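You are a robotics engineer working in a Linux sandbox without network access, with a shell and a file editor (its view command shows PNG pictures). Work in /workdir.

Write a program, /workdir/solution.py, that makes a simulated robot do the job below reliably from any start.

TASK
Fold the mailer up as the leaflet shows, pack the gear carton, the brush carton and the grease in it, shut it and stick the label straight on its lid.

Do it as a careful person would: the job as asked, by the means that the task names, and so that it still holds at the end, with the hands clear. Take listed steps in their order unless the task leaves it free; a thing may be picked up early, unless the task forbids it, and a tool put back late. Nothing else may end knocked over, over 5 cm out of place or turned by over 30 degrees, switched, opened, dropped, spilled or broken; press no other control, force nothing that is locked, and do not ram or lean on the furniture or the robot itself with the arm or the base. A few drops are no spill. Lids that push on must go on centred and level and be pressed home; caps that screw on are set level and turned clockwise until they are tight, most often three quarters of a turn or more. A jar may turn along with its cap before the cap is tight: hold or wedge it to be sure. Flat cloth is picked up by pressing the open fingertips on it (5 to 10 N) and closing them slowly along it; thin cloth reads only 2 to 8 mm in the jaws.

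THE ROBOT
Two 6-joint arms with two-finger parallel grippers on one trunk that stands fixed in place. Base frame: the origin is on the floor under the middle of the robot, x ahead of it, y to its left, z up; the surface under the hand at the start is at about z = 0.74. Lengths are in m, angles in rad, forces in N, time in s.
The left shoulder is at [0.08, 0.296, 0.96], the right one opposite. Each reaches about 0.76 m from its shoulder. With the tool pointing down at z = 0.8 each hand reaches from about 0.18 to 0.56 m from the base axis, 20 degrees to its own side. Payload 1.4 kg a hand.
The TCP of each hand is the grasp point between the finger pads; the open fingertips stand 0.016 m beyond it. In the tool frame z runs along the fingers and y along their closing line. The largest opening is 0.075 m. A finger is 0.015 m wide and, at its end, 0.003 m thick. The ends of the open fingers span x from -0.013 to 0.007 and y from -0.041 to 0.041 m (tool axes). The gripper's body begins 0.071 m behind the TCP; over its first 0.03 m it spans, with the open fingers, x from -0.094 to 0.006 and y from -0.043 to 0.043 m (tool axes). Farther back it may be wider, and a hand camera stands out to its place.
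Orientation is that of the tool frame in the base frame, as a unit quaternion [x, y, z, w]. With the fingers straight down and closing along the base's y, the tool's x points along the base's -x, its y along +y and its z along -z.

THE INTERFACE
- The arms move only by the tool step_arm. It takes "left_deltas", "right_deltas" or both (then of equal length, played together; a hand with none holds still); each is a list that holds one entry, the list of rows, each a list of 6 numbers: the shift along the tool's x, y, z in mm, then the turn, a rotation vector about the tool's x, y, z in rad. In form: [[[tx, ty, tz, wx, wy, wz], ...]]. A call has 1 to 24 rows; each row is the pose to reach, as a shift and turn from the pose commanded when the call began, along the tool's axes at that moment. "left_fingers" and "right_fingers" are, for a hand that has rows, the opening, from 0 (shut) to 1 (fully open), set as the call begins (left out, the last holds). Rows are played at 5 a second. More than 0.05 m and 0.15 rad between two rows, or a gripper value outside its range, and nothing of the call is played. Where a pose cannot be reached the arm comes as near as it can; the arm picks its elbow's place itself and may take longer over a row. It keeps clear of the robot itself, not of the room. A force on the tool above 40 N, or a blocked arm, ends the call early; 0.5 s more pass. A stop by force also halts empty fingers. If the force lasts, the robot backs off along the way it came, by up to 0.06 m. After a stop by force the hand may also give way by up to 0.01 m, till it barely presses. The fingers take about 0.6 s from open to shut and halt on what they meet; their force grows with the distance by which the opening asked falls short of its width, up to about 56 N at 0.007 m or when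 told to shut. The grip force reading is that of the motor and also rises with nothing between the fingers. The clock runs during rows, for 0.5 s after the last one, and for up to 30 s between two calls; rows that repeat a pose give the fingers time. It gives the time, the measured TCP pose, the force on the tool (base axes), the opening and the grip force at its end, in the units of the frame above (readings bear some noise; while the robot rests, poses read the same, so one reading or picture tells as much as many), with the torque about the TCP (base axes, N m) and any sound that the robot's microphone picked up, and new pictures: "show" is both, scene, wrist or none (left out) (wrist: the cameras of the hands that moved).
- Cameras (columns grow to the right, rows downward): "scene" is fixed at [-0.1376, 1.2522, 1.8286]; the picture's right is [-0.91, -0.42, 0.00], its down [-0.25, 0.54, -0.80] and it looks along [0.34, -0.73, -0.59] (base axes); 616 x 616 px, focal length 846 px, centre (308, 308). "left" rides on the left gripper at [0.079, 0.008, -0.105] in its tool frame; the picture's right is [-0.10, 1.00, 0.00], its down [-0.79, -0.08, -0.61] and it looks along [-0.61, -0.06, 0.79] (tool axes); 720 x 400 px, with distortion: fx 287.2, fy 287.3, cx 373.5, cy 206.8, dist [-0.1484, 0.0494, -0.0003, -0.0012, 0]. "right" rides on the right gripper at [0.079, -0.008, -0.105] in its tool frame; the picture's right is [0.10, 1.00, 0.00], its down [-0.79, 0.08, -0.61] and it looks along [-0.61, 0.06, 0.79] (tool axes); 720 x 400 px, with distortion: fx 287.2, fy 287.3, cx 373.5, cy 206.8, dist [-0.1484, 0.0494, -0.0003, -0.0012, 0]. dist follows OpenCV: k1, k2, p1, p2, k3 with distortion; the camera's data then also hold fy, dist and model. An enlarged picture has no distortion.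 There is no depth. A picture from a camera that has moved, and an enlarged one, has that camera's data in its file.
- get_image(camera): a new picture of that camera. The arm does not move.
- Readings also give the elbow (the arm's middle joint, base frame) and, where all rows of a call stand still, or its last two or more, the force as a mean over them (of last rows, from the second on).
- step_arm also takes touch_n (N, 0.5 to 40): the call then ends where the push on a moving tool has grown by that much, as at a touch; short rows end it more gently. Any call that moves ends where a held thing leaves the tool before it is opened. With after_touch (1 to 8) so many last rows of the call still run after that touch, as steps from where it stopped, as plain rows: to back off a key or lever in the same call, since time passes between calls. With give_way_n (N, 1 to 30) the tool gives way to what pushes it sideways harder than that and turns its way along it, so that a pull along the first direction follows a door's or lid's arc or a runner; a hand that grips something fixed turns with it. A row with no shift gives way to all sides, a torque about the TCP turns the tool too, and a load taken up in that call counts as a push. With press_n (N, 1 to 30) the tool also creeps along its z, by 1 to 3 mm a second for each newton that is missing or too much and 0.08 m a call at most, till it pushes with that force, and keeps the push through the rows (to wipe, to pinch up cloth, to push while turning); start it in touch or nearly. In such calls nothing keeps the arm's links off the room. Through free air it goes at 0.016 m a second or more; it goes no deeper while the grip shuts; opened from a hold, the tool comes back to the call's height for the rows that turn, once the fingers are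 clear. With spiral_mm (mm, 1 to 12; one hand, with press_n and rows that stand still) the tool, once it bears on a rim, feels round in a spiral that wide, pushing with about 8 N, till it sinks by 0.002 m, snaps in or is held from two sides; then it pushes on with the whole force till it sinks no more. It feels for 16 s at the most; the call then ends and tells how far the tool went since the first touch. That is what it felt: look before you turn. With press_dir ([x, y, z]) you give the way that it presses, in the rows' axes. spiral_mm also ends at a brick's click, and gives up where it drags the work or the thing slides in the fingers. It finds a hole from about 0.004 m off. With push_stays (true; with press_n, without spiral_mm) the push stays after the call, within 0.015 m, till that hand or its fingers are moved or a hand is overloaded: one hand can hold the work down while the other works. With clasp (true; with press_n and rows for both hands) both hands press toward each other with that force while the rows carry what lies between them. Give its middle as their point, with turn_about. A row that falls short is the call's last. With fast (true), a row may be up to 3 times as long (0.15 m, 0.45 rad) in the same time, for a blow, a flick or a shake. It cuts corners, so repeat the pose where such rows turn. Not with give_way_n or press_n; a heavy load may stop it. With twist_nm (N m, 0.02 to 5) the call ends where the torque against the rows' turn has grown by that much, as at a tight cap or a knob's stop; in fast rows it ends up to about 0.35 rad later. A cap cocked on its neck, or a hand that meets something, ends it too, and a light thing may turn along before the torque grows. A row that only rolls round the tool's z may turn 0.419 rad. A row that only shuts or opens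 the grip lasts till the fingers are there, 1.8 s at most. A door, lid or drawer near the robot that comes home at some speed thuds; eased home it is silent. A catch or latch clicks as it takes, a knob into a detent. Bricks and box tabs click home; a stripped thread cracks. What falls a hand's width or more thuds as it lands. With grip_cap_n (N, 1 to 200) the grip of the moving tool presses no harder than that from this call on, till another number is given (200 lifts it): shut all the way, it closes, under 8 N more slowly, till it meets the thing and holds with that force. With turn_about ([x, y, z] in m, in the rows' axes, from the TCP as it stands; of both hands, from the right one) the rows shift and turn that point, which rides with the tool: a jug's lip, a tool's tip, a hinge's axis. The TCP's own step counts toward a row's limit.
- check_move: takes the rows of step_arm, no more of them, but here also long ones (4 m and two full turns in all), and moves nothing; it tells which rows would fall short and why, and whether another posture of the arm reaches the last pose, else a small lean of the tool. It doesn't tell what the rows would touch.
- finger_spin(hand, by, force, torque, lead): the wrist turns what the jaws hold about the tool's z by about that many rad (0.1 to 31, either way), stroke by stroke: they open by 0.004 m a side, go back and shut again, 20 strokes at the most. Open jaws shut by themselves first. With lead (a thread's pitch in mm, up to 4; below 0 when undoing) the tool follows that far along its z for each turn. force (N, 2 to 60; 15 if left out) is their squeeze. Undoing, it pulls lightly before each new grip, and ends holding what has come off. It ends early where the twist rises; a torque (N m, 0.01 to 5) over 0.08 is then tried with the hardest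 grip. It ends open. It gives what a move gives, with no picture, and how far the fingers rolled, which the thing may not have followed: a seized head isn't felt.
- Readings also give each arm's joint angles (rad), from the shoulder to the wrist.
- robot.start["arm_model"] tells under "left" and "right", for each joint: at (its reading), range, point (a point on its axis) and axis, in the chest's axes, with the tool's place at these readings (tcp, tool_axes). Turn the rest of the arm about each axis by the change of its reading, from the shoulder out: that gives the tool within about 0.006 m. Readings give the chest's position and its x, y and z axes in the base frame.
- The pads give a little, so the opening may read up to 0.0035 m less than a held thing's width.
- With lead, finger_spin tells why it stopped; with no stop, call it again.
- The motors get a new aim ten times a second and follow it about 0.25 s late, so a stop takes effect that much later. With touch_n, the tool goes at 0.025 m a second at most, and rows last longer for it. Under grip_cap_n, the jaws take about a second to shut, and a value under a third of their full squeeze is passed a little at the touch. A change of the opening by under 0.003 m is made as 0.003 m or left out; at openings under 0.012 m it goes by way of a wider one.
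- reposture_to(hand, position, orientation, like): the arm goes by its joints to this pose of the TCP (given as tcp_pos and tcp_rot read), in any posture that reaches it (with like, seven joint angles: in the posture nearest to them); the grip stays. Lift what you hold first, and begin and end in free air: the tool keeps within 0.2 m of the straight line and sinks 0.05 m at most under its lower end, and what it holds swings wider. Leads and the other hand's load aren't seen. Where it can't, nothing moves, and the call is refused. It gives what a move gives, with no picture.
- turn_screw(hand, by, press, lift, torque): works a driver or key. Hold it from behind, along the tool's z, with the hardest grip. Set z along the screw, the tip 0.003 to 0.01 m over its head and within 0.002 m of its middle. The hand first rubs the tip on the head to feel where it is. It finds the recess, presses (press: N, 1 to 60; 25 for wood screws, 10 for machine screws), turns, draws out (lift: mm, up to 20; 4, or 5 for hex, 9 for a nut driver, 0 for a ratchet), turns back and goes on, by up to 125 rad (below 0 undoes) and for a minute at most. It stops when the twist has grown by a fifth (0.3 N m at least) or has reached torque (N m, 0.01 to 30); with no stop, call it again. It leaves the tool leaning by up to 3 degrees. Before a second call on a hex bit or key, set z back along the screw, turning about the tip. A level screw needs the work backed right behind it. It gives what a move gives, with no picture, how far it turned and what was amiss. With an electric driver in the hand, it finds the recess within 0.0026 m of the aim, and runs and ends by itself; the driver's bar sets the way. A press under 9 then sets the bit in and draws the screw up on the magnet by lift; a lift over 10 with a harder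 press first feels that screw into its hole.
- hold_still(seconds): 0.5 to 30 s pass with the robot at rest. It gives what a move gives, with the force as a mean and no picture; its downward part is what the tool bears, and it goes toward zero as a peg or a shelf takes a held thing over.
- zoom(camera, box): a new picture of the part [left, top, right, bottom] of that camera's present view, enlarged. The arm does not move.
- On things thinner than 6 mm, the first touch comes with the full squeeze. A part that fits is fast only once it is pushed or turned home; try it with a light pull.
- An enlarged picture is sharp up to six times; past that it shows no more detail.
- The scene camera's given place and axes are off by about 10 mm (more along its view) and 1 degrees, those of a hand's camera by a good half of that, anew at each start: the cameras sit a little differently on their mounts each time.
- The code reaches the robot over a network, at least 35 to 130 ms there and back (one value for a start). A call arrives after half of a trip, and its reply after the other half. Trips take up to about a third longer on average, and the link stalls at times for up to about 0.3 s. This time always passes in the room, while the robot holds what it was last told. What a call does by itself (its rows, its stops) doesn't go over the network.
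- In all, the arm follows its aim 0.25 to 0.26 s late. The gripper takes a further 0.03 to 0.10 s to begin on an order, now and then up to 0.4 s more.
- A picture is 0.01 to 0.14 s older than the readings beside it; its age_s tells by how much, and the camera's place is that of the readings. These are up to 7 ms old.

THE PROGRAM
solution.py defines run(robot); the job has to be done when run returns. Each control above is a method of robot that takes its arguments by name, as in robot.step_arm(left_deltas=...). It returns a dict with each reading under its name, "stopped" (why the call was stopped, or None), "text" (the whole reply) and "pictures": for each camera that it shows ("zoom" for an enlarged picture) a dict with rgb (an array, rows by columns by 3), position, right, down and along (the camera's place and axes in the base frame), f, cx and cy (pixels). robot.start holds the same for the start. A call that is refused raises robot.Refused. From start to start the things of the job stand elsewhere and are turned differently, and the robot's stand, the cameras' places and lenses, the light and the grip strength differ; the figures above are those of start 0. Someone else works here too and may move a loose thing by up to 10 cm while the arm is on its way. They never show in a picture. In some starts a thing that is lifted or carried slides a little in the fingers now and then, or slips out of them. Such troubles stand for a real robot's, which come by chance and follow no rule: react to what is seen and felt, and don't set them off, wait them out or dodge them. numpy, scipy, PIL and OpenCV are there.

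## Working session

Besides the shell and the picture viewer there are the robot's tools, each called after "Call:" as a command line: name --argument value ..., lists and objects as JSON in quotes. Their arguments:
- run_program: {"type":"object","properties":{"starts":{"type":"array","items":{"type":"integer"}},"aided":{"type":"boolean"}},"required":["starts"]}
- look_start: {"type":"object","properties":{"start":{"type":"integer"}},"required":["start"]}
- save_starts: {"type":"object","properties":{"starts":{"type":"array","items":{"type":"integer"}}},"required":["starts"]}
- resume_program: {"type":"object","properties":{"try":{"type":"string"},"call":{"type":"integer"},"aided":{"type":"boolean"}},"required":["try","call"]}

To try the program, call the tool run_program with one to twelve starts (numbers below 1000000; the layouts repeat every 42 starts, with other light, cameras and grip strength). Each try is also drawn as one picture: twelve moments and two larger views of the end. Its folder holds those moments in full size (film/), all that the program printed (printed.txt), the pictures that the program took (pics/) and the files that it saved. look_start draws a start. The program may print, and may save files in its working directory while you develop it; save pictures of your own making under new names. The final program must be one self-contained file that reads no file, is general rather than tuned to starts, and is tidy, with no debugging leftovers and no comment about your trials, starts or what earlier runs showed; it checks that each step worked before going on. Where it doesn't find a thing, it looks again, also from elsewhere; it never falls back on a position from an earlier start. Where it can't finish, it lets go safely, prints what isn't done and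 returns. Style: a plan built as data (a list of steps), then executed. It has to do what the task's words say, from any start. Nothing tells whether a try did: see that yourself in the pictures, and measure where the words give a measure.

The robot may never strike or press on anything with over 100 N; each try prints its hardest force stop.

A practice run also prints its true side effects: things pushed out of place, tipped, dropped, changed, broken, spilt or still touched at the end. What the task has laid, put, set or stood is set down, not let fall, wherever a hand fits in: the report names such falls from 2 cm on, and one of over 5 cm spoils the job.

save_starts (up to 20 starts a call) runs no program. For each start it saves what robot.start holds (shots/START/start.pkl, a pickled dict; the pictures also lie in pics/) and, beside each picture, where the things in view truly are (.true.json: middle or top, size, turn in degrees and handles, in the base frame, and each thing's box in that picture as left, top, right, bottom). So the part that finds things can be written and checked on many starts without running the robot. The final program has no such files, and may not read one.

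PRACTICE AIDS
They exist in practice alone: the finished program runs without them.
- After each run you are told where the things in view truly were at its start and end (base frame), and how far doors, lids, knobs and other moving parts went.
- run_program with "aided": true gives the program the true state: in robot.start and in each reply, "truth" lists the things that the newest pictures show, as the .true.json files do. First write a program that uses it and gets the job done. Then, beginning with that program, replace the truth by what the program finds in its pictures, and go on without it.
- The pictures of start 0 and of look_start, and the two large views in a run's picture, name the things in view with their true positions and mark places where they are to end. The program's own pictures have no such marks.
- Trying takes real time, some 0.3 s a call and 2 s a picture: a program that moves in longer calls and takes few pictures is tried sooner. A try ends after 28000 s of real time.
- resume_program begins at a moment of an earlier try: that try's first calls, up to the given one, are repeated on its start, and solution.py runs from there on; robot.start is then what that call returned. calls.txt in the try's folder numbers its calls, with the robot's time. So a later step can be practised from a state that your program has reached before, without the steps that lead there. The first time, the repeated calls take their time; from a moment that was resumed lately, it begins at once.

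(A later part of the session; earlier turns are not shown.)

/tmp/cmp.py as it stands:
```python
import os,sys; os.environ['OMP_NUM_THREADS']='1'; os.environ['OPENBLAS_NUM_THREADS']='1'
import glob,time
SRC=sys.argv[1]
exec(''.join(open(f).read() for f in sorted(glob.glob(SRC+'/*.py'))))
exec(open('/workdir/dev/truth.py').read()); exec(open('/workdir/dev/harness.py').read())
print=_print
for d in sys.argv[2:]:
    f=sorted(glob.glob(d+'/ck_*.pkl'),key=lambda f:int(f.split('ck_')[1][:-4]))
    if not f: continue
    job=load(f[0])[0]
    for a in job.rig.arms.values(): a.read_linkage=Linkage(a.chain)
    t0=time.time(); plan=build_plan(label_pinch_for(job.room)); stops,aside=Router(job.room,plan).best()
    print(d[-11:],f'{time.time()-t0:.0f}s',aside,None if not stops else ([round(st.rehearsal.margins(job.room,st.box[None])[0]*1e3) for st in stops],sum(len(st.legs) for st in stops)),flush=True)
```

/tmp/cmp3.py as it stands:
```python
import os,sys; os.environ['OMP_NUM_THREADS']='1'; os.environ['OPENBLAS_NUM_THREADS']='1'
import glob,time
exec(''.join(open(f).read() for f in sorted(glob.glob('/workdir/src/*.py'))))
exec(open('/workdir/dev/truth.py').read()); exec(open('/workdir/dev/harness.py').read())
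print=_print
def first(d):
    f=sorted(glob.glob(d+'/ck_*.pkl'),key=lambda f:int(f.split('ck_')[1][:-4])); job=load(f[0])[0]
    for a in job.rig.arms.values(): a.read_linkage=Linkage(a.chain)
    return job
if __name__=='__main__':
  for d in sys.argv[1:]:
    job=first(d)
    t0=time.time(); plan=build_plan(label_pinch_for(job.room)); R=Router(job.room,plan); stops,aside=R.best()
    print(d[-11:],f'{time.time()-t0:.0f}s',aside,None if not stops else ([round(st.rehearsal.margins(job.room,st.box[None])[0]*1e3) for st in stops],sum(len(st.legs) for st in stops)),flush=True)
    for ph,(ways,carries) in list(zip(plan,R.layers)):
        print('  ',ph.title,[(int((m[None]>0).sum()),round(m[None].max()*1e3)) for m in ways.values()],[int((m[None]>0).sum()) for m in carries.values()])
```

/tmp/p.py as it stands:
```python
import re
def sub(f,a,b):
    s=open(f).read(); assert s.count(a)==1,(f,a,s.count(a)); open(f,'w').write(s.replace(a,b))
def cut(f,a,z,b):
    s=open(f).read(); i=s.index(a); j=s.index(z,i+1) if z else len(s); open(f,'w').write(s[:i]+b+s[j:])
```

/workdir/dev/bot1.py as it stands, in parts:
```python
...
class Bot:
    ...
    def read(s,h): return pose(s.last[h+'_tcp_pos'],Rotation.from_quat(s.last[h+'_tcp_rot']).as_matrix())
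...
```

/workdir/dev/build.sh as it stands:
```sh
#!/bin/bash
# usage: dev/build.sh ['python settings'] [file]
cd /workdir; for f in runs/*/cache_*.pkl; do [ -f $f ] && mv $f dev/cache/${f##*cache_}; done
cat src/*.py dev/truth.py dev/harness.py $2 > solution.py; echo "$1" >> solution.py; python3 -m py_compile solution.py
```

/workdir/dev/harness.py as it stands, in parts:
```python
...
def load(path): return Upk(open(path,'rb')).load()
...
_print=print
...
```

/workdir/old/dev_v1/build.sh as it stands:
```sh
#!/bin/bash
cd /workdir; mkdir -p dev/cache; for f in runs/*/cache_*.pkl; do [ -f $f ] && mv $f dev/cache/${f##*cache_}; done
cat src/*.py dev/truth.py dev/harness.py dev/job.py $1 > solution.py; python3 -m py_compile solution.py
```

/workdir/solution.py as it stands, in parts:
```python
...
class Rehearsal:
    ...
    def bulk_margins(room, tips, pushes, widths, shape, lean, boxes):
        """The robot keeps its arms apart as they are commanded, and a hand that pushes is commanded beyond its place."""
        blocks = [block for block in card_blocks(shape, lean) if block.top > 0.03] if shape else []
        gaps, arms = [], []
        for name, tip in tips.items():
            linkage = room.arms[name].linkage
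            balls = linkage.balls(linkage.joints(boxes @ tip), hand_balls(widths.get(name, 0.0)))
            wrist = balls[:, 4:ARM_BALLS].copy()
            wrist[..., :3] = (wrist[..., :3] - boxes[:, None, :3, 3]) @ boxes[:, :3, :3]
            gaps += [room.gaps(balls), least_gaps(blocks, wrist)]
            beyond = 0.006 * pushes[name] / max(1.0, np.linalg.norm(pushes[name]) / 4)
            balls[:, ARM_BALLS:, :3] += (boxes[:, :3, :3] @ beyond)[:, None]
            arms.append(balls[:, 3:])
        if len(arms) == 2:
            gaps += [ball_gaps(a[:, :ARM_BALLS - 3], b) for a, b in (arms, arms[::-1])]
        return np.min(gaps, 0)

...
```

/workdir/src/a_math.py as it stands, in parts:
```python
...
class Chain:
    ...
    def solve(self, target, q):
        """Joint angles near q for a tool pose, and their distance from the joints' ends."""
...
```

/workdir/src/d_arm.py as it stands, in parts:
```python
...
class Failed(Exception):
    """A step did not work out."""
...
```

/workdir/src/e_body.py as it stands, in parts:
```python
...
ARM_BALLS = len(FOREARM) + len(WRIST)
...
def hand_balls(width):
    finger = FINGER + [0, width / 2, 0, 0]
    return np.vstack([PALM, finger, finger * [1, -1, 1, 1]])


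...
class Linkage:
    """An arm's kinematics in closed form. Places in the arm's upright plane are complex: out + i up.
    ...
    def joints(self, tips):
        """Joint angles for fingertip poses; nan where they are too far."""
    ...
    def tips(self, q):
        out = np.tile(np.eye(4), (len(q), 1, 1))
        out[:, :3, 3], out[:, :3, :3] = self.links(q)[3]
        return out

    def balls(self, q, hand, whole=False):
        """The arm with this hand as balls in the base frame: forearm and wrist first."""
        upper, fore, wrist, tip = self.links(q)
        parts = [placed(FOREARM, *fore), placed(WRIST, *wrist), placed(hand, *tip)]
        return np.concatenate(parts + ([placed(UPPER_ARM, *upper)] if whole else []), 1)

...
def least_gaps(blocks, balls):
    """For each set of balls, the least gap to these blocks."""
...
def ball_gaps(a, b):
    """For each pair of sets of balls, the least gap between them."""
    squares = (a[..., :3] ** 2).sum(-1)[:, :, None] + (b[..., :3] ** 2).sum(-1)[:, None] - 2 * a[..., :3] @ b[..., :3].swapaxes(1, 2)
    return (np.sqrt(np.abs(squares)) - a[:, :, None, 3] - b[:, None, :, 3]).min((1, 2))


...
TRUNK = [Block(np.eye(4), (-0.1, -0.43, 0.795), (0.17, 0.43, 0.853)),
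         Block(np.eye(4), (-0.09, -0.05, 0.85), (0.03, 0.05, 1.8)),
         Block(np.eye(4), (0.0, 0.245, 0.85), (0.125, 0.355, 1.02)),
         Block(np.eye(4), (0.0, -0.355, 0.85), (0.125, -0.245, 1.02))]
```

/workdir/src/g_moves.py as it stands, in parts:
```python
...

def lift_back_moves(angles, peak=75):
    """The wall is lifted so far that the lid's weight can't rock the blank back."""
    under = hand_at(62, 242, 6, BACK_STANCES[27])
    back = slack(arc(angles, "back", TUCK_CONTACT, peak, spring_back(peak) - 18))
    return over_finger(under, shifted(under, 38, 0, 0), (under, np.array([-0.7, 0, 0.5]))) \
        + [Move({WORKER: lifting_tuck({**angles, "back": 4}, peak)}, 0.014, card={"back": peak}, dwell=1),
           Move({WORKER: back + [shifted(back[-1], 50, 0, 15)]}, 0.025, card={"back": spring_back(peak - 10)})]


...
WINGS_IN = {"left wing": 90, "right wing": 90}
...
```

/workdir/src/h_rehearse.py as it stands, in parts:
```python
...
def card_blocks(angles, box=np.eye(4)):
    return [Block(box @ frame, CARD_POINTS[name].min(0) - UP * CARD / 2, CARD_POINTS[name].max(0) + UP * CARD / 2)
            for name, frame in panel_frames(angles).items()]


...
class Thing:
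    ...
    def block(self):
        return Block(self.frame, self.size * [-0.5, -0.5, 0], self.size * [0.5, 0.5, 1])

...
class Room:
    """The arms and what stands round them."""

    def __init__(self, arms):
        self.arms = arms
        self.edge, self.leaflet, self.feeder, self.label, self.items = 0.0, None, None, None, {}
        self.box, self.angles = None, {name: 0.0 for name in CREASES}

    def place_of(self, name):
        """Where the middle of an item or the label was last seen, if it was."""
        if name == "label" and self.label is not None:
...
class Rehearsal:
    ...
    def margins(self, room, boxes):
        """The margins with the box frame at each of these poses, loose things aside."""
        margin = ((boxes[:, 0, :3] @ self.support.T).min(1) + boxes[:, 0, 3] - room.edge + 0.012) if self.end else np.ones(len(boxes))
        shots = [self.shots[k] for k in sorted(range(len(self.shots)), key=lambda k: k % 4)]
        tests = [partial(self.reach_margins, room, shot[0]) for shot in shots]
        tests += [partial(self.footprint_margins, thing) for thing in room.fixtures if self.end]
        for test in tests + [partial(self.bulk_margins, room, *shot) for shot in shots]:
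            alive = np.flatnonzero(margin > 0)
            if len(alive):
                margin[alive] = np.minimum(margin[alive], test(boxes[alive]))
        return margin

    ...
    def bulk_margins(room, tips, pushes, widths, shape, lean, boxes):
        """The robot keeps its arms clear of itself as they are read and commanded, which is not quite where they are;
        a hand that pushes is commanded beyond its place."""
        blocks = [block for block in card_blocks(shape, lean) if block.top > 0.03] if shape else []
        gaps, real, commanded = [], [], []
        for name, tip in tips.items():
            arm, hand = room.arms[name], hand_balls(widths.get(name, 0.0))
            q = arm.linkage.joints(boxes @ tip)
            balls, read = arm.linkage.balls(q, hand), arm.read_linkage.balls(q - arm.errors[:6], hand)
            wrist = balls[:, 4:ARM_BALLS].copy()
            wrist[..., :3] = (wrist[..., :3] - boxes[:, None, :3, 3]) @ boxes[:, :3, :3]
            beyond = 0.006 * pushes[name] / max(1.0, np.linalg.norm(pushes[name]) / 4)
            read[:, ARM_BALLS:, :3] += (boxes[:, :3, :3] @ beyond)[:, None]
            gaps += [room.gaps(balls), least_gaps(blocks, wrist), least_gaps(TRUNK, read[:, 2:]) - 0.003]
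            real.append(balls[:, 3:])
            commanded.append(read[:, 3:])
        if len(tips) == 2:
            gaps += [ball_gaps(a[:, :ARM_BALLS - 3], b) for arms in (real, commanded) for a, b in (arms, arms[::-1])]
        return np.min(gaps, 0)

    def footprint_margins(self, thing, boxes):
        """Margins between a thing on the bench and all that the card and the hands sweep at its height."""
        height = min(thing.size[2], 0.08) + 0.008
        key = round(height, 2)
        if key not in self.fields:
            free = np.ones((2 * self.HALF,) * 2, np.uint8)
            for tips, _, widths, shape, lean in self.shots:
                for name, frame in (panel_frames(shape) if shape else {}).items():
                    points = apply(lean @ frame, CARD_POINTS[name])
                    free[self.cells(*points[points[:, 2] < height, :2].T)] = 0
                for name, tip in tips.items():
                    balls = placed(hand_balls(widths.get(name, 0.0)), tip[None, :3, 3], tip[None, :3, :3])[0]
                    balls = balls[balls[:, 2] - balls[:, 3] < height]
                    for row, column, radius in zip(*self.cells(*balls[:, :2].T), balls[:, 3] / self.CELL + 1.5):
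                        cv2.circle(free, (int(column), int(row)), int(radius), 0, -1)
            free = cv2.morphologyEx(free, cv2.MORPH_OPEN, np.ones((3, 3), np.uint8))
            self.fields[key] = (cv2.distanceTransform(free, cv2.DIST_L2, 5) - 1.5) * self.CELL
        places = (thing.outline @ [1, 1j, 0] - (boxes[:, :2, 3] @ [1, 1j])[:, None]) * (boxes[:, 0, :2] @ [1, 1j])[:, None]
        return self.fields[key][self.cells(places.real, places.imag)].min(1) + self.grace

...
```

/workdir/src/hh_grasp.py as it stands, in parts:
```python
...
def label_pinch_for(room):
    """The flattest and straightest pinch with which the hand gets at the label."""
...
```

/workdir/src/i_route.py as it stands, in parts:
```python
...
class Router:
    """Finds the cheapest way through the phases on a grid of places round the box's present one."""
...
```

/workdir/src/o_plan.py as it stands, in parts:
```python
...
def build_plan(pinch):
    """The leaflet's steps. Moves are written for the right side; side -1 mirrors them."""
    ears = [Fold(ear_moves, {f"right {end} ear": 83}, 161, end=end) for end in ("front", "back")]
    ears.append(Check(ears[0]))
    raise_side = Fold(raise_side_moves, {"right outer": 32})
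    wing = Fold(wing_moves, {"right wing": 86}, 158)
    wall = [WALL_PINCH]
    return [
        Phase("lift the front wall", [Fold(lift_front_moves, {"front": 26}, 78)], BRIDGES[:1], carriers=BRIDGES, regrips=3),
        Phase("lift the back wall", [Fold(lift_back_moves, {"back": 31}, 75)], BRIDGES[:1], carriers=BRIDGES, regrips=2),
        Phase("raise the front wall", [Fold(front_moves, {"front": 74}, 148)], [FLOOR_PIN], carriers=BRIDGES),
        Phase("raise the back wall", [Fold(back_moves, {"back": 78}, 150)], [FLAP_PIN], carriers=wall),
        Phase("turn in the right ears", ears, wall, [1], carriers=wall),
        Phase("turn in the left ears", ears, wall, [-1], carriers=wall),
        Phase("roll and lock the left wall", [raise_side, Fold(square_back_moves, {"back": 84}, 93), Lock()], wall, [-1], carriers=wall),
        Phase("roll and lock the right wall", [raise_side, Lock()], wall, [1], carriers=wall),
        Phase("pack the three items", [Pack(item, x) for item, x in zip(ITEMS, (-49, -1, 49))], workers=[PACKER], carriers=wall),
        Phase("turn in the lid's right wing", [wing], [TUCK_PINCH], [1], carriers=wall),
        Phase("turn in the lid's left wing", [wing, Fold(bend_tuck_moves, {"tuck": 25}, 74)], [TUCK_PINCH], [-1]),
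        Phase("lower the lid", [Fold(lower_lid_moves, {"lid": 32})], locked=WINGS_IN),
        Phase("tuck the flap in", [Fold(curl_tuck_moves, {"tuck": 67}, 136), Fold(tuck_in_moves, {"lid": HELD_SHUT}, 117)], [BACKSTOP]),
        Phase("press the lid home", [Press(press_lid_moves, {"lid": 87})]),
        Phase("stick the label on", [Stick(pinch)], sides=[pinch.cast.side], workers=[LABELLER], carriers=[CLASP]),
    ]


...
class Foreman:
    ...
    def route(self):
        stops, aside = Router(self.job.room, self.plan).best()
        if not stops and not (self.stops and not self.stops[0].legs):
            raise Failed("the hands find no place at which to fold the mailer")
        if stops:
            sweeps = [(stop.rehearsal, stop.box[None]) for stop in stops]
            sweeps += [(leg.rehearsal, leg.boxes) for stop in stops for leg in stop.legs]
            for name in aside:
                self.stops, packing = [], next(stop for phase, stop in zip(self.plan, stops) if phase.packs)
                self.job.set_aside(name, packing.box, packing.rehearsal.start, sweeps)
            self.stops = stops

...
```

```bash
cd /workdir; cat > /tmp/cal.py <<'EOF'
exec(open('/tmp/cmp3.py').read().split("if __name__")[0])
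rows=[]
def gaps(room,shot,box):
    tips,pushes,widths,*_=shot; R=[];C=[];tr=[];tc=[]
    for name,tip in tips.items():
        arm,hand=room.arms[name],hand_balls(widths.get(name,0.0)); q=arm.linkage.joints((box@tip)[None])
        b,r=arm.linkage.balls(q,hand),arm.read_linkage.balls(q-arm.errors[:6],hand)
        r[:,ARM_BALLS:,:3]+=box[:3,:3]@(0.006*pushes[name]/max(1,np.linalg.norm(pushes[name])/4))
        tr.append(least_gaps(TRUNK,b[:,2:])[0]); tc.append(least_gaps(TRUNK,r[:,2:])[0]); R.append(b[:,3:]);C.append(r[:,3:])
    two=lambda A:min(ball_gaps(a[:,:ARM_BALLS-3],b)[0] for a,b in(A,A[::-1])) if len(A)==2 else 1
    return min(tr),min(tc),two(R),two(C)
for d in sorted(glob.glob('/workdir/runs/088_*')+glob.glob('/workdir/runs/090_*')):
    fs=sorted(glob.glob(d+'/ck_*.pkl'),key=lambda f:int(f.split('ck_')[1][:-4])); log=open(d+'/log.txt').read().split('\n## ')
    for f,g in zip(fs[1:],fs[2:]+[None]):
        job,stops,count,n,_=load(f)
        for a in job.rig.arms.values(): a.read_linkage=Linkage(a.chain)
        text=[t for t in log if f'| call {n} ' in t.split('\n')[0]][0]
        if not stops or '   route' in text.split('!!!!')[0]: continue
        st=stops[0]; G=np.nanmin([gaps(job.room,s,st.box) for s in st.rehearsal.shots],0)*1e3
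        rows.append((G,d[-11:],text[:28],[l[:110] for l in text.split('\n') if 'out of reach' in l][:1]))
for k,name in((1,'trunk'),(3,'two')):
    print(name)
    for G,*r in sorted(rows,key=lambda r:r[0][k])[:14]: print('  ',G.round(),*r)
print('events')
for G,*r in rows:
    if r[-1]: print('  ',G.round(),*r)
EOF
python3 /tmp/cal.py 2>&1 | cut -c1-220
```

```text
trunk
   [19. 13. 57. 55.] 090_start36 raise the front wall | call  ['   >> 169 right hand out of reach, approached as far as the arm can: row 4 (row 4: the arm would meet the robo']
   [27. 13. 80. 84.] 088_start36 turn in the right ears | cal []
   [19. 14. 87. 99.] 090_start73 turn in the right ears | cal []
   [26. 16. 77. 85.] 090_start20 turn in the left ears | call []
   [20. 16. 63. 64.] 090_start77 raise the front wall | call  []
   [25. 19. 34. 38.] 088_start36 roll and lock the left wall  []
   [23. 19. 29. 38.] 090_start75 roll and lock the right wall []
   [20. 19. 66. 58.] 090_start66 raise the front wall | call  []
   [25. 20. 82. 87.] 090_start20 turn in the right ears | cal []
   [24. 20. 87. 97.] 090_start60 turn in the right ears | cal []
   [30. 21. 42. 57.] 088_start23 roll and lock the right wall []
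   [20. 21. 27. 19.] 090_start64 roll and lock the right wall []
   [38. 21. 51. 49.] /088_start1 roll and lock the right wall []
   [20. 21. 12. 18.] 088_start30 stick the label on | call 59 []
two
   [38. 32. 12. -5.] 090_start66 stick the label on | call 61 []
   [46. 50.  8.  2.] 090_start60 stick the label on | call 61 ['   >> 627 left hand out of reach, approached as far as the arm can: row 4 (row 4: the arm would meet the robot']
   [35. 39. 12.  3.] 088_start29 stick the label on | call 62 []
   [42. 40. 12.  4.] /088_start7 stick the label on | call 60 []
   [57. 56. 12.  5.] 090_start64 stick the label on | call 62 []
   [197. 201.  25.   8.] 088_start26 lift the back wall | call 12 []
   [176. 182.  28.   9.] 088_start10 lift the back wall | call 11 []
   [37. 37. 12. 11.] 088_start41 stick the label on | call 58 []
   [124. 126.  32.  11.] 090_start66 lift the back wall | call 13 []
   [28. 42. 12. 13.] /088_start1 stick the label on | call 60 []
   [93. 95.  4. 14.] 090_start69 roll and lock the left wall  []
   [28. 27.  5. 14.] 088_start26 roll and lock the left wall  []
   [90. 79. 12. 14.] 088_start26 stick the label on | call 60 []
   [56. 54. 12. 15.] 090_start77 stick the label on | call 62 []
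events
   [55. 44.  3. 30.] /088_start1 roll and lock the left wall  ['   >> 316 left hand out of reach, approached as far as the arm can: row 2 (row 2: the arm would meet the other']
   [19. 13. 57. 55.] 090_start36 raise the front wall | call  ['   >> 169 right hand out of reach, approached as far as the arm can: row 4 (row 4: the arm would meet the robo']
   [46. 50.  8.  2.] 090_start60 stick the label on | call 61 ['   >> 627 left hand out of reach, approached as far as the arm can: row 4 (row 4: the arm would meet the robot']
```

```bash
cd /workdir; grep -n -B6 -A6 "out of reach" runs/090_start77/log.txt | cut -c1-170 | head -50; python3 /tmp/body.py | cut -c1-200; grep -n -B4 -A3 "out of reach" runs/090_start60/log.txt | cut -c1-170; grep -c "out of reach" runs/08[6-9]*/log.txt runs/090*/log.txt | grep -v ':0'
```

```text
224-     . 354 L [-53 -58 66] m[1 -0 1] F[-0 -0 1] w31.9 back=88 box[-0.8 1.0 0.4]
225-     . 355 L [-53 -58 37] m[1 -0 0] F[-0 0 -0] w31.9  box[-0.8 1.0 0.4]
226-     . 356 L [-53 -58 37] m[1 1 -0] F[1 0 -1] w2.7  box[-0.7 0.4 0.2]
227-     . 357 L [-54 -57 35] m[2 1 2] F[-0 -0 -8] w2.7  box[-1.3 0.9 0.1]
228-  carry to [371 91 42] 357
229-     . 358 L [-40 -146 36] m[2 2 1] F[0 0 -1] w2.7  box[-42.0 -68.0 45.4]
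230:   >> 359 left hand out of reach, approached as far as the arm can: row 4 (row 4: the arm would meet the robot's body; short by 0.
231-     . 359 L [-55 -57 35] m[3 1 2] F[-1 0 -4] w2.7  box[-0.9 0.1 0.2]
232-   desync right [-3 -8 12 -13 -1 1]
233-   measure [363, 364, 365] [369 92 43] moved[-1.8 -0.5 0.2] 0.3s sc 182 ag 0.79 err[-0.9 -0.6 -0.0] 
234-  do raise_side_moves  R+1 WallPinch try 0 365
235-     . 367 R [233 -26 55] m[1 -1 2] F[0 0 0] w0.0  box[0.7 0.8 -0.1]
236-     . 368 L [-55 -31 78] m[5 0 2] F[1 -0 -0] w2.7 front=91 box[-1.1 6.4 -0.3] tilt 23
237-     . 369 R [197 -27 3] m[1 1 4] F[0 1 -0] w0.0  box[-1.1 6.4 -0.3] tilt 23
238-     . 370 L [-57 -52 37] m[6 -4 2] F[1 -0 -1] w2.7 ri=4 rt=5 ro=8 box[-5.0 7.4 2.0] tilt 1
239-     . 370 R [203 -12 12] m[1 2 1] F[-0 1 -0] w0.0  box[-5.0 7.4 2.0] tilt 1
240:   >> 371 left hand out of reach, approached as far as the arm can: row 4 (row 4: the arm would meet the robot's body; short by 0.
241-     . 371 L [-57 -53 35] m[6 -2 2] F[1 -0 -7] w2.7  box[-5.0 7.4 2.0] tilt 1
242-     . 372 R [86 -8 98] m[0 -2 0] F[-1 0 -0] w0.0 rt=6 front=90 ro=88 box[-5.0 7.4 2.0]
243-     . 374 R [201 -9 110] m[1 -1 4] F[1 1 -0] w0.0 ri=1 rt=1 box[-4.9 7.3 1.8]
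244-   desync right [-1 20 -26 18 -4 1]
245-   measure [377, 378, 379] [370 101 44] moved[-5.8 6.8 1.9] 0.5s sc 239 ag 0.83 err[-0.9 -0.4 0.1] ro=46(89)
246-   route 25.6s from [370 101 44]
right q [ 0.92  0.13  2.43  0.08  1.15 -1.29] gap 52.9 block 0 ball 39 [203.   2. 911.  14.] | read 48.3 0 36 [221.   1. 882.  10.] err [-0.    0.01  0.    0.02 -0.02  0.05]
right q [ 0.93  0.36  2.5  -0.22  1.16 -1.28] gap 4.5 block 0 ball 17 [188. -27. 864.  17.] | read -2.1 0 17 [175. -23. 867.  17.] err [-0.    0.01  0.    0.02 -0.02  0.05]
right q [ 0.93  0.4   2.5  -0.26  1.16 -1.28] gap 1.7 block 0 ball 17 [188. -27. 856.  17.] | read -9.3 0 17 [175. -23. 859.  17.] err [-0.    0.01  0.    0.02 -0.02  0.05]
right q [ 0.92  0.41  2.47 -0.23  1.15 -1.29] gap 8.3 block 0 ball 17 [195. -22. 858.  17.] | read -3.3 0 17 [181. -19. 861.  17.] err [-0.    0.01  0.    0.02 -0.02  0.05]
right q [ 0.92  0.41  2.47 -0.23  1.15 -1.29] gap 8.3 block 0 ball 17 [195. -22. 858.  17.] | read -3.3 0 17 [181. -19. 861.  17.] err [-0.    0.01  0.    0.02 -0.02  0.05]
right q [ 0.91  0.39  2.42 -0.13  1.14 -1.3 ] gap 16.6 block 0 ball 17 [200. -18. 868.  17.] | read 7.4 0 17 [186. -15. 871.  17.] err [-0.    0.01  0.    0.02 -0.02  0.05]

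left q [ 0.61  0.22  2.63 -0.13  1.81  1.35] gap 9.1 block 0 ball 27 [201.  69. 842.  22.] | read 13.1 0 27 [205.  72. 846.  22.] err [ 0.    0.01  0.   -0.01  0.    0.  ]
left q [ 0.6   0.17  2.69 -0.15  1.8   1.33] gap -0.7 block 0 ball 27 [191.  80. 842.  22.] | read 3.2 0 27 [195.  83. 846.  22.] err [ 0.    0.01  0.   -0.01  0.    0.  ]
left q [ 0.58 -0.12  2.62  0.2   1.79  1.32] gap 29.4 block 0 ball 27 [185.  88. 902.  22.] | read 34.4 0 27 [189.  91. 906.  22.] err [ 0.    0.01  0.   -0.01  0.    0.  ]
423-     . 625 L [-76 -23 20] m[-1 -1 2] F[1 -1 6] w0.0  box[6.1 23.9 28.6]
424-     . 625 R [86 74 20] m[3 4 2] F[-3 -2 1] w0.0  box[6.1 23.9 28.6]
425-     . 626 L [-97 -1 20] m[-1 1 2] F[2 -0 3] w0.0  box[-1.3 -4.0 -2.6]
426-     . 626 R [93 -3 21] m[5 3 1] F[-4 0 1] w0.0  box[-1.3 -4.0 -2.6]
427:   >> 627 left hand out of reach, approached as far as the arm can: row 4 (row 4: the arm would meet the robot's body; short by 0.
428-!!!! Setback at 'stick the label on': the left hand fell short of its path
429-  let go 627
430:   >> 628 left hand out of reach, approached as far as the arm can: row 1 (row 1: the arm would meet the robot's body; short by 0.
431:   >> 629 left hand out of reach, approached as far as the arm can: row 1 (row 1: the arm would meet the robot's body; short by 0.
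432:   >> 630 left hand out of reach, approached as far as the arm can: row 1 (row 1: the arm would meet the robot's body; short by 0.
433:   >> 631 left hand out of reach, approached as far as the arm can: row 1 (row 1: the arm would meet the robot's body; short by 0.
434-   desync left [5 -9 6 17 0 -1]
435-   measure [638, 639] [373 48 38] moved[-1.6 -3.3 -2.3] 0.3s sc 274 ag 0.87 err[0.1 1.2 0.5] 
436-  do label  R-1 - try 0 639
runs/088_start1/log.txt:1
runs/090_start36/log.txt:2
runs/090_start60/log.txt:5
runs/090_start77/log.txt:2
```

```bash
cd /workdir; cat > /tmp/e3.py <<'EOF'
exec(open('/tmp/p.py').read())
G,O,M,L,H,D=('src/'+n+'.py' for n in('g_moves','o_plan','m_job','l_fit','h_rehearse','d_arm'))
sub(G,'def lift_back_moves(angles, peak=75)','def lift_back_moves(angles, peak=70)')
sub(O,'{"back": 31}, 75)','{"back": 27}, 70)')
cut(H,'''        """The robot keeps its arms clear''','    def footprint_margins','''        """The robot keeps its arms off its trunk as they are read, which is not quite where they are,
        and apart as they are commanded: a hand that pushes is commanded beyond its place."""
        blocks = [block for block in card_blocks(shape, lean) if block.top > 0.03] if shape else []
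        gaps, arms = [], []
        for name, tip in tips.items():
            arm = room.arms[name]
            balls = arm.linkage.balls(arm.linkage.joints(boxes @ tip), hand_balls(widths.get(name, 0.0)))
            wrist = balls[:, 4:ARM_BALLS].copy()
            wrist[..., :3] = (wrist[..., :3] - boxes[:, None, :3, 3]) @ boxes[:, :3, :3]
            gaps += [room.gaps(balls), least_gaps(blocks, wrist)]
            beyond = 0.006 * pushes[name] / max(1.0, np.linalg.norm(pushes[name]) / 4)
            balls[:, ARM_BALLS:, :3] += (boxes[:, :3, :3] @ beyond)[:, None]
            arms.append(balls[:, 3:])
            read = arm.read_linkage.balls(arm.linkage.joints(boxes @ tip) - arm.errors[:6], hand_balls(widths.get(name, 0.0)))
            gaps.append(least_gaps(TRUNK, read[:, 2:]) - 0.003)
        if len(arms) == 2:
            gaps += [ball_gaps(a[:, :ARM_BALLS - 3], b) for a, b in (arms, arms[::-1])]
        return np.min(gaps, 0)

''')
sub(H,'''            arm = room.arms[name]
            balls = arm.linkage.balls(arm.linkage.joints(boxes @ tip), hand_balls(widths.get(name, 0.0)))
''','''            arm, hand = room.arms[name], hand_balls(widths.get(name, 0.0))
            q = arm.linkage.joints(boxes @ tip)
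            balls, read = arm.linkage.balls(q, hand), arm.read_linkage.balls(q - arm.errors[:6], hand)
''')
sub(H,'''            read = arm.read_linkage.balls(arm.linkage.joints(boxes @ tip) - arm.errors[:6], hand_balls(widths.get(name, 0.0)))
            gaps.append(least_gaps(TRUNK, read[:, 2:]) - 0.003)
''','')
sub(H,'gaps += [room.gaps(balls), least_gaps(blocks, wrist)]','gaps += [room.gaps(balls), least_gaps(blocks, wrist), least_gaps(TRUNK[:1], read[:, 2:]) - 0.003]')
sub(H,'''    """The arms and what stands round them."""
''','''    """The arms and what stands round them. Daring is how much of the margins may be given up, where nothing else works."""
    daring = 0.0
''')
sub(H,'test(boxes[alive]))','test(boxes[alive]) + room.daring)')
sub(O,'''        if not stops and not (self.stops and not self.stops[0].legs):
            raise Failed("the hands find no place at which to fold the mailer")
''','''        if not stops and not (self.stops and not self.stops[0].legs):
            self.job.room.daring = 0.005
            raise Failed("the hands find no place at which to fold the mailer")
''')
EOF
python3 /tmp/e3.py; (python3 /tmp/cmp.py src runs/090_start{36,60,77,20,64,66} > /tmp/c1.txt 2>&1 &) ; python3 /tmp/cmp.py src runs/088_start{29,23,26,30,41,10} ; sleep 20; cat /tmp/c1.txt
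```

```text
088_start29 63s ('brush carton',) ([19, 18, 19, 15, 11, 19, 19, 25, 27, 27, 26, 44, 31, 59, 12], 8)
088_start23 49s ('gear carton',) ([13, 19, 24, 16, 26, 16, 20, 17, 17, 49, 22, 32, 31, 44, 12], 9)
088_start26 33s ('gear carton', 'brush carton') ([32, 6, 18, 22, 22, 18, 20, 20, 12, 27, 24, 31, 31, 31, 12], 6)
088_start30 65s ('gear carton',) ([22, 22, 22, 38, 22, 19, 22, 25, 22, 32, 23, 35, 32, 51, 12], 6)
088_start41 42s ('grease',) ([36, 9, 34, 28, 22, 18, 20, 16, 17, 42, 23, 42, 31, 42, 12], 7)
088_start10 39s () ([21, 14, 20, 26, 23, 18, 21, 22, 22, 29, 22, 29, 29, 29, 12], 7)
090_start36 44s ('gear carton', 'brush carton', 'grease') None
090_start60 38s () ([10, 21, 21, 32, 16, 21, 22, 23, 28, 56, 31, 26, 30, 38, 8], 10)
090_start77 48s () ([28, 22, 33, 23, 32, 17, 21, 20, 13, 59, 28, 42, 30, 58, 12], 7)
090_start20 49s ('gear carton', 'brush carton') ([29, 21, 21, 25, 23, 22, 34, 19, 24, 52, 25, 42, 30, 56, 12], 9)
090_start64 47s ('gear carton',) ([14, 22, 22, 33, 20, 18, 19, 22, 13, 58, 32, 29, 30, 40, 12], 7)
090_start66 46s ('brush carton', 'grease') ([27, 19, 21, 30, 26, 21, 22, 22, 18, 27, 28, 28, 28, 28, 12], 9)
```

```bash
cd /workdir; cat > /tmp/cmp4.py <<'EOF'
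s=open('/tmp/cmp3.py').read().split("if __name__")[0].replace("exec(''.join(open(f).read() for f in sorted(glob.glob('/workdir/src/*.py'))))","exec(''.join(open(f).read() for f in sorted(glob.glob('/workdir/src/*.py'))).replace('            value = values[-1]\\n','            value = values[-1]; _print(phase.title,[int(np.isfinite(v).sum()) for v in values],[int(np.isfinite(d).sum()) for d in doing.values()],[ (self.boxes[np.isfinite(d)][:,:2,3].mean(0)*1e3).round() for d in doing.values() if np.isfinite(d).any()])\\n'))")
exec(s)
job=first(sys.argv[1]); plan=build_plan(label_pinch_for(job.room)); R=Router(job.room,plan); print(R.solve(tuple(job.room.items))[0])
EOF
python3 /tmp/cmp4.py runs/090_start36
```

```text
stick the label on [94, 94] [94] [array([384.,  35.])]
press the lid home [94] [4156, 4055, 2716, 2912] [array([410.,  98.]), array([410.,  95.]), array([386.,  61.]), array([384.,  48.])]
tuck the flap in [63] [71, 593, 1255, 73] [array([358.,  96.]), array([319.,  26.]), array([359.,  82.]), array([343., -70.])]
lower the lid [55] [2723, 2489, 1656, 1815] [array([419.,  82.]), array([430.,  95.]), array([404.,  80.]), array([377.,  92.])]
turn in the lid's left wing [0] [387, 10] [array([325.,   6.]), array([276.,   5.])]
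turn in the lid's right wing [0, 0] [277, 499] [array([326., -20.]), array([320.,  47.])]
pack the three items [0, 0] [3163, 2549] [array([393.,  98.]), array([415., 113.])]
roll and lock the right wall [0, 0] [0, 34] [array([379., 166.])]
roll and lock the left wall [0, 0] [273, 0] [array([384., 106.])]
turn in the left ears [0, 0] [135, 0] [array([367.,  -7.])]
turn in the right ears [0, 0] [0, 173] [array([391., 166.])]
raise the back wall [0, 0] [0, 217, 94, 0] [array([321., 158.]), array([335., 195.])]
raise the front wall [0, 0] [479, 71, 234, 239] [array([318., 100.]), array([405., 138.]), array([389., 171.]), array([297.,  30.])]
lift the back wall [0, 0, 0] [0, 201, 63, 0] [array([311., 105.]), array([298., 198.])]
lift the front wall [0, 0, 0, 0] [2, 0, 92, 6] [array([354., 137.]), array([352., 196.]), array([280., 154.])]
inf
```

```bash
cd /workdir; python3 - <<'EOF'
exec(open('/tmp/p.py').read())
sub('src/o_plan.py','{"lid": 32})], locked=WINGS_IN)','{"lid": 32})], carriers=wall, locked=WINGS_IN)')
EOF
sed -i "s/sum(len(st.legs) for st in stops))/''.join(str(len(st.legs)) for st in stops))/" /tmp/cmp.py
(python3 /tmp/cmp.py src runs/090_start{36,60,77,20,64,66} > /tmp/c1.txt 2>&1 &) ; python3 /tmp/cmp.py src runs/088_start{29,23,26,30,41,10} ; sleep 20; cat /tmp/c1.txt
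```

```text
088_start29 50s ('brush carton',) ([19, 18, 19, 15, 11, 19, 19, 25, 27, 27, 28, 31, 27, 55, 12], '111011010101000')
088_start23 67s ('gear carton',) ([13, 19, 24, 16, 26, 16, 20, 17, 17, 40, 25, 32, 26, 54, 12], '111111010101000')
088_start26 52s ('gear carton', 'brush carton') ([32, 6, 18, 22, 22, 18, 20, 20, 12, 27, 24, 26, 26, 26, 12], '100011010101000')
088_start30 67s ('gear carton',) ([22, 22, 22, 38, 22, 19, 22, 25, 22, 31, 30, 42, 23, 59, 12], '011001010101000')
088_start41 54s ('grease',) ([36, 9, 34, 28, 22, 18, 20, 16, 17, 42, 23, 57, 32, 57, 12], '110011010101000')
088_start10 62s () ([21, 14, 20, 26, 23, 18, 21, 22, 22, 29, 22, 50, 38, 62, 12], '110011010101000')
090_start36 39s ('grease',) ([12, 20, 29, 31, 19, 19, 23, 19, 24, 55, 40, 29, 14, 29, 12], '111011111101000')
090_start60 40s () ([10, 21, 21, 32, 16, 21, 22, 23, 28, 26, 26, 27, 23, 49, 12], '111011111101000')
090_start77 68s () ([28, 22, 33, 23, 32, 17, 21, 20, 13, 58, 25, 36, 29, 57, 12], '111001010101000')
090_start20 70s ('gear carton', 'brush carton') ([29, 21, 21, 25, 23, 22, 34, 19, 14, 28, 22, 40, 26, 60, 12], '111011101001000')
090_start64 63s ('gear carton',) ([14, 22, 22, 33, 20, 18, 19, 22, 13, 63, 50, 27, 23, 47, 12], '111001010101000')
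090_start66 67s ('brush carton', 'grease') ([27, 19, 21, 30, 26, 21, 22, 22, 18, 27, 28, 63, 28, 63, 12], '111011101101000')
```

```bash
cd /workdir; sed -i 's/def lift_back_moves(angles, peak=70)/def lift_back_moves(angles, peak=68)/' src/g_moves.py; sed -i 's/{"back": 27}, 70)/{"back": 27}, 68)/' src/o_plan.py; cat dev/lib.py | head -5; (python3 dev/dry.py 36 > /tmp/d36.txt 2>&1; python3 dev/dry.py 25 > /tmp/d25.txt 2>&1) & python3 dev/dry.py 2 > /tmp/d2.txt 2>&1; python3 dev/dry.py 37 >/tmp/d37.txt 2>&1; wait; for n in 36 25 2 37; do echo == $n; cat /tmp/d$n.txt | tail -5; grep '^!!!!\|^## end\|reach\|Error' /tmp/dry/$n/log.txt | cut -c1-160; done
```

```text
import os; os.environ['OMP_NUM_THREADS']='1'; os.environ['OPENBLAS_NUM_THREADS']='1'
import json,pickle,glob,sys
sys.path.insert(0,'/workdir/dev')
from mont import mont
for f in sorted(glob.glob('/workdir/src/*.py')): exec(compile(open(f).read(),f,'exec'))
== 36
## end call 612 t 1193 pics 144 cpu 83 real 84
== 25
## end call 587 t 1097 pics 143 cpu 102 real 103
== 2
## end call 596 t 1134 pics 143 cpu 103 real 103
== 37
## end call 572 t 1103 pics 133 cpu 104 real 106
```

```bash
cd /workdir; cp -r src old/src_v9; dev/build.sh "CACHE=False; SETBACKS=[6]; REAL_LIMIT=4000"; tail -1 solution.py; df -h /workdir | tail -1
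```

```text
CACHE=False; SETBACKS=[6]; REAL_LIMIT=4000
/dev/vda        252G   12G   70G  15% /
```

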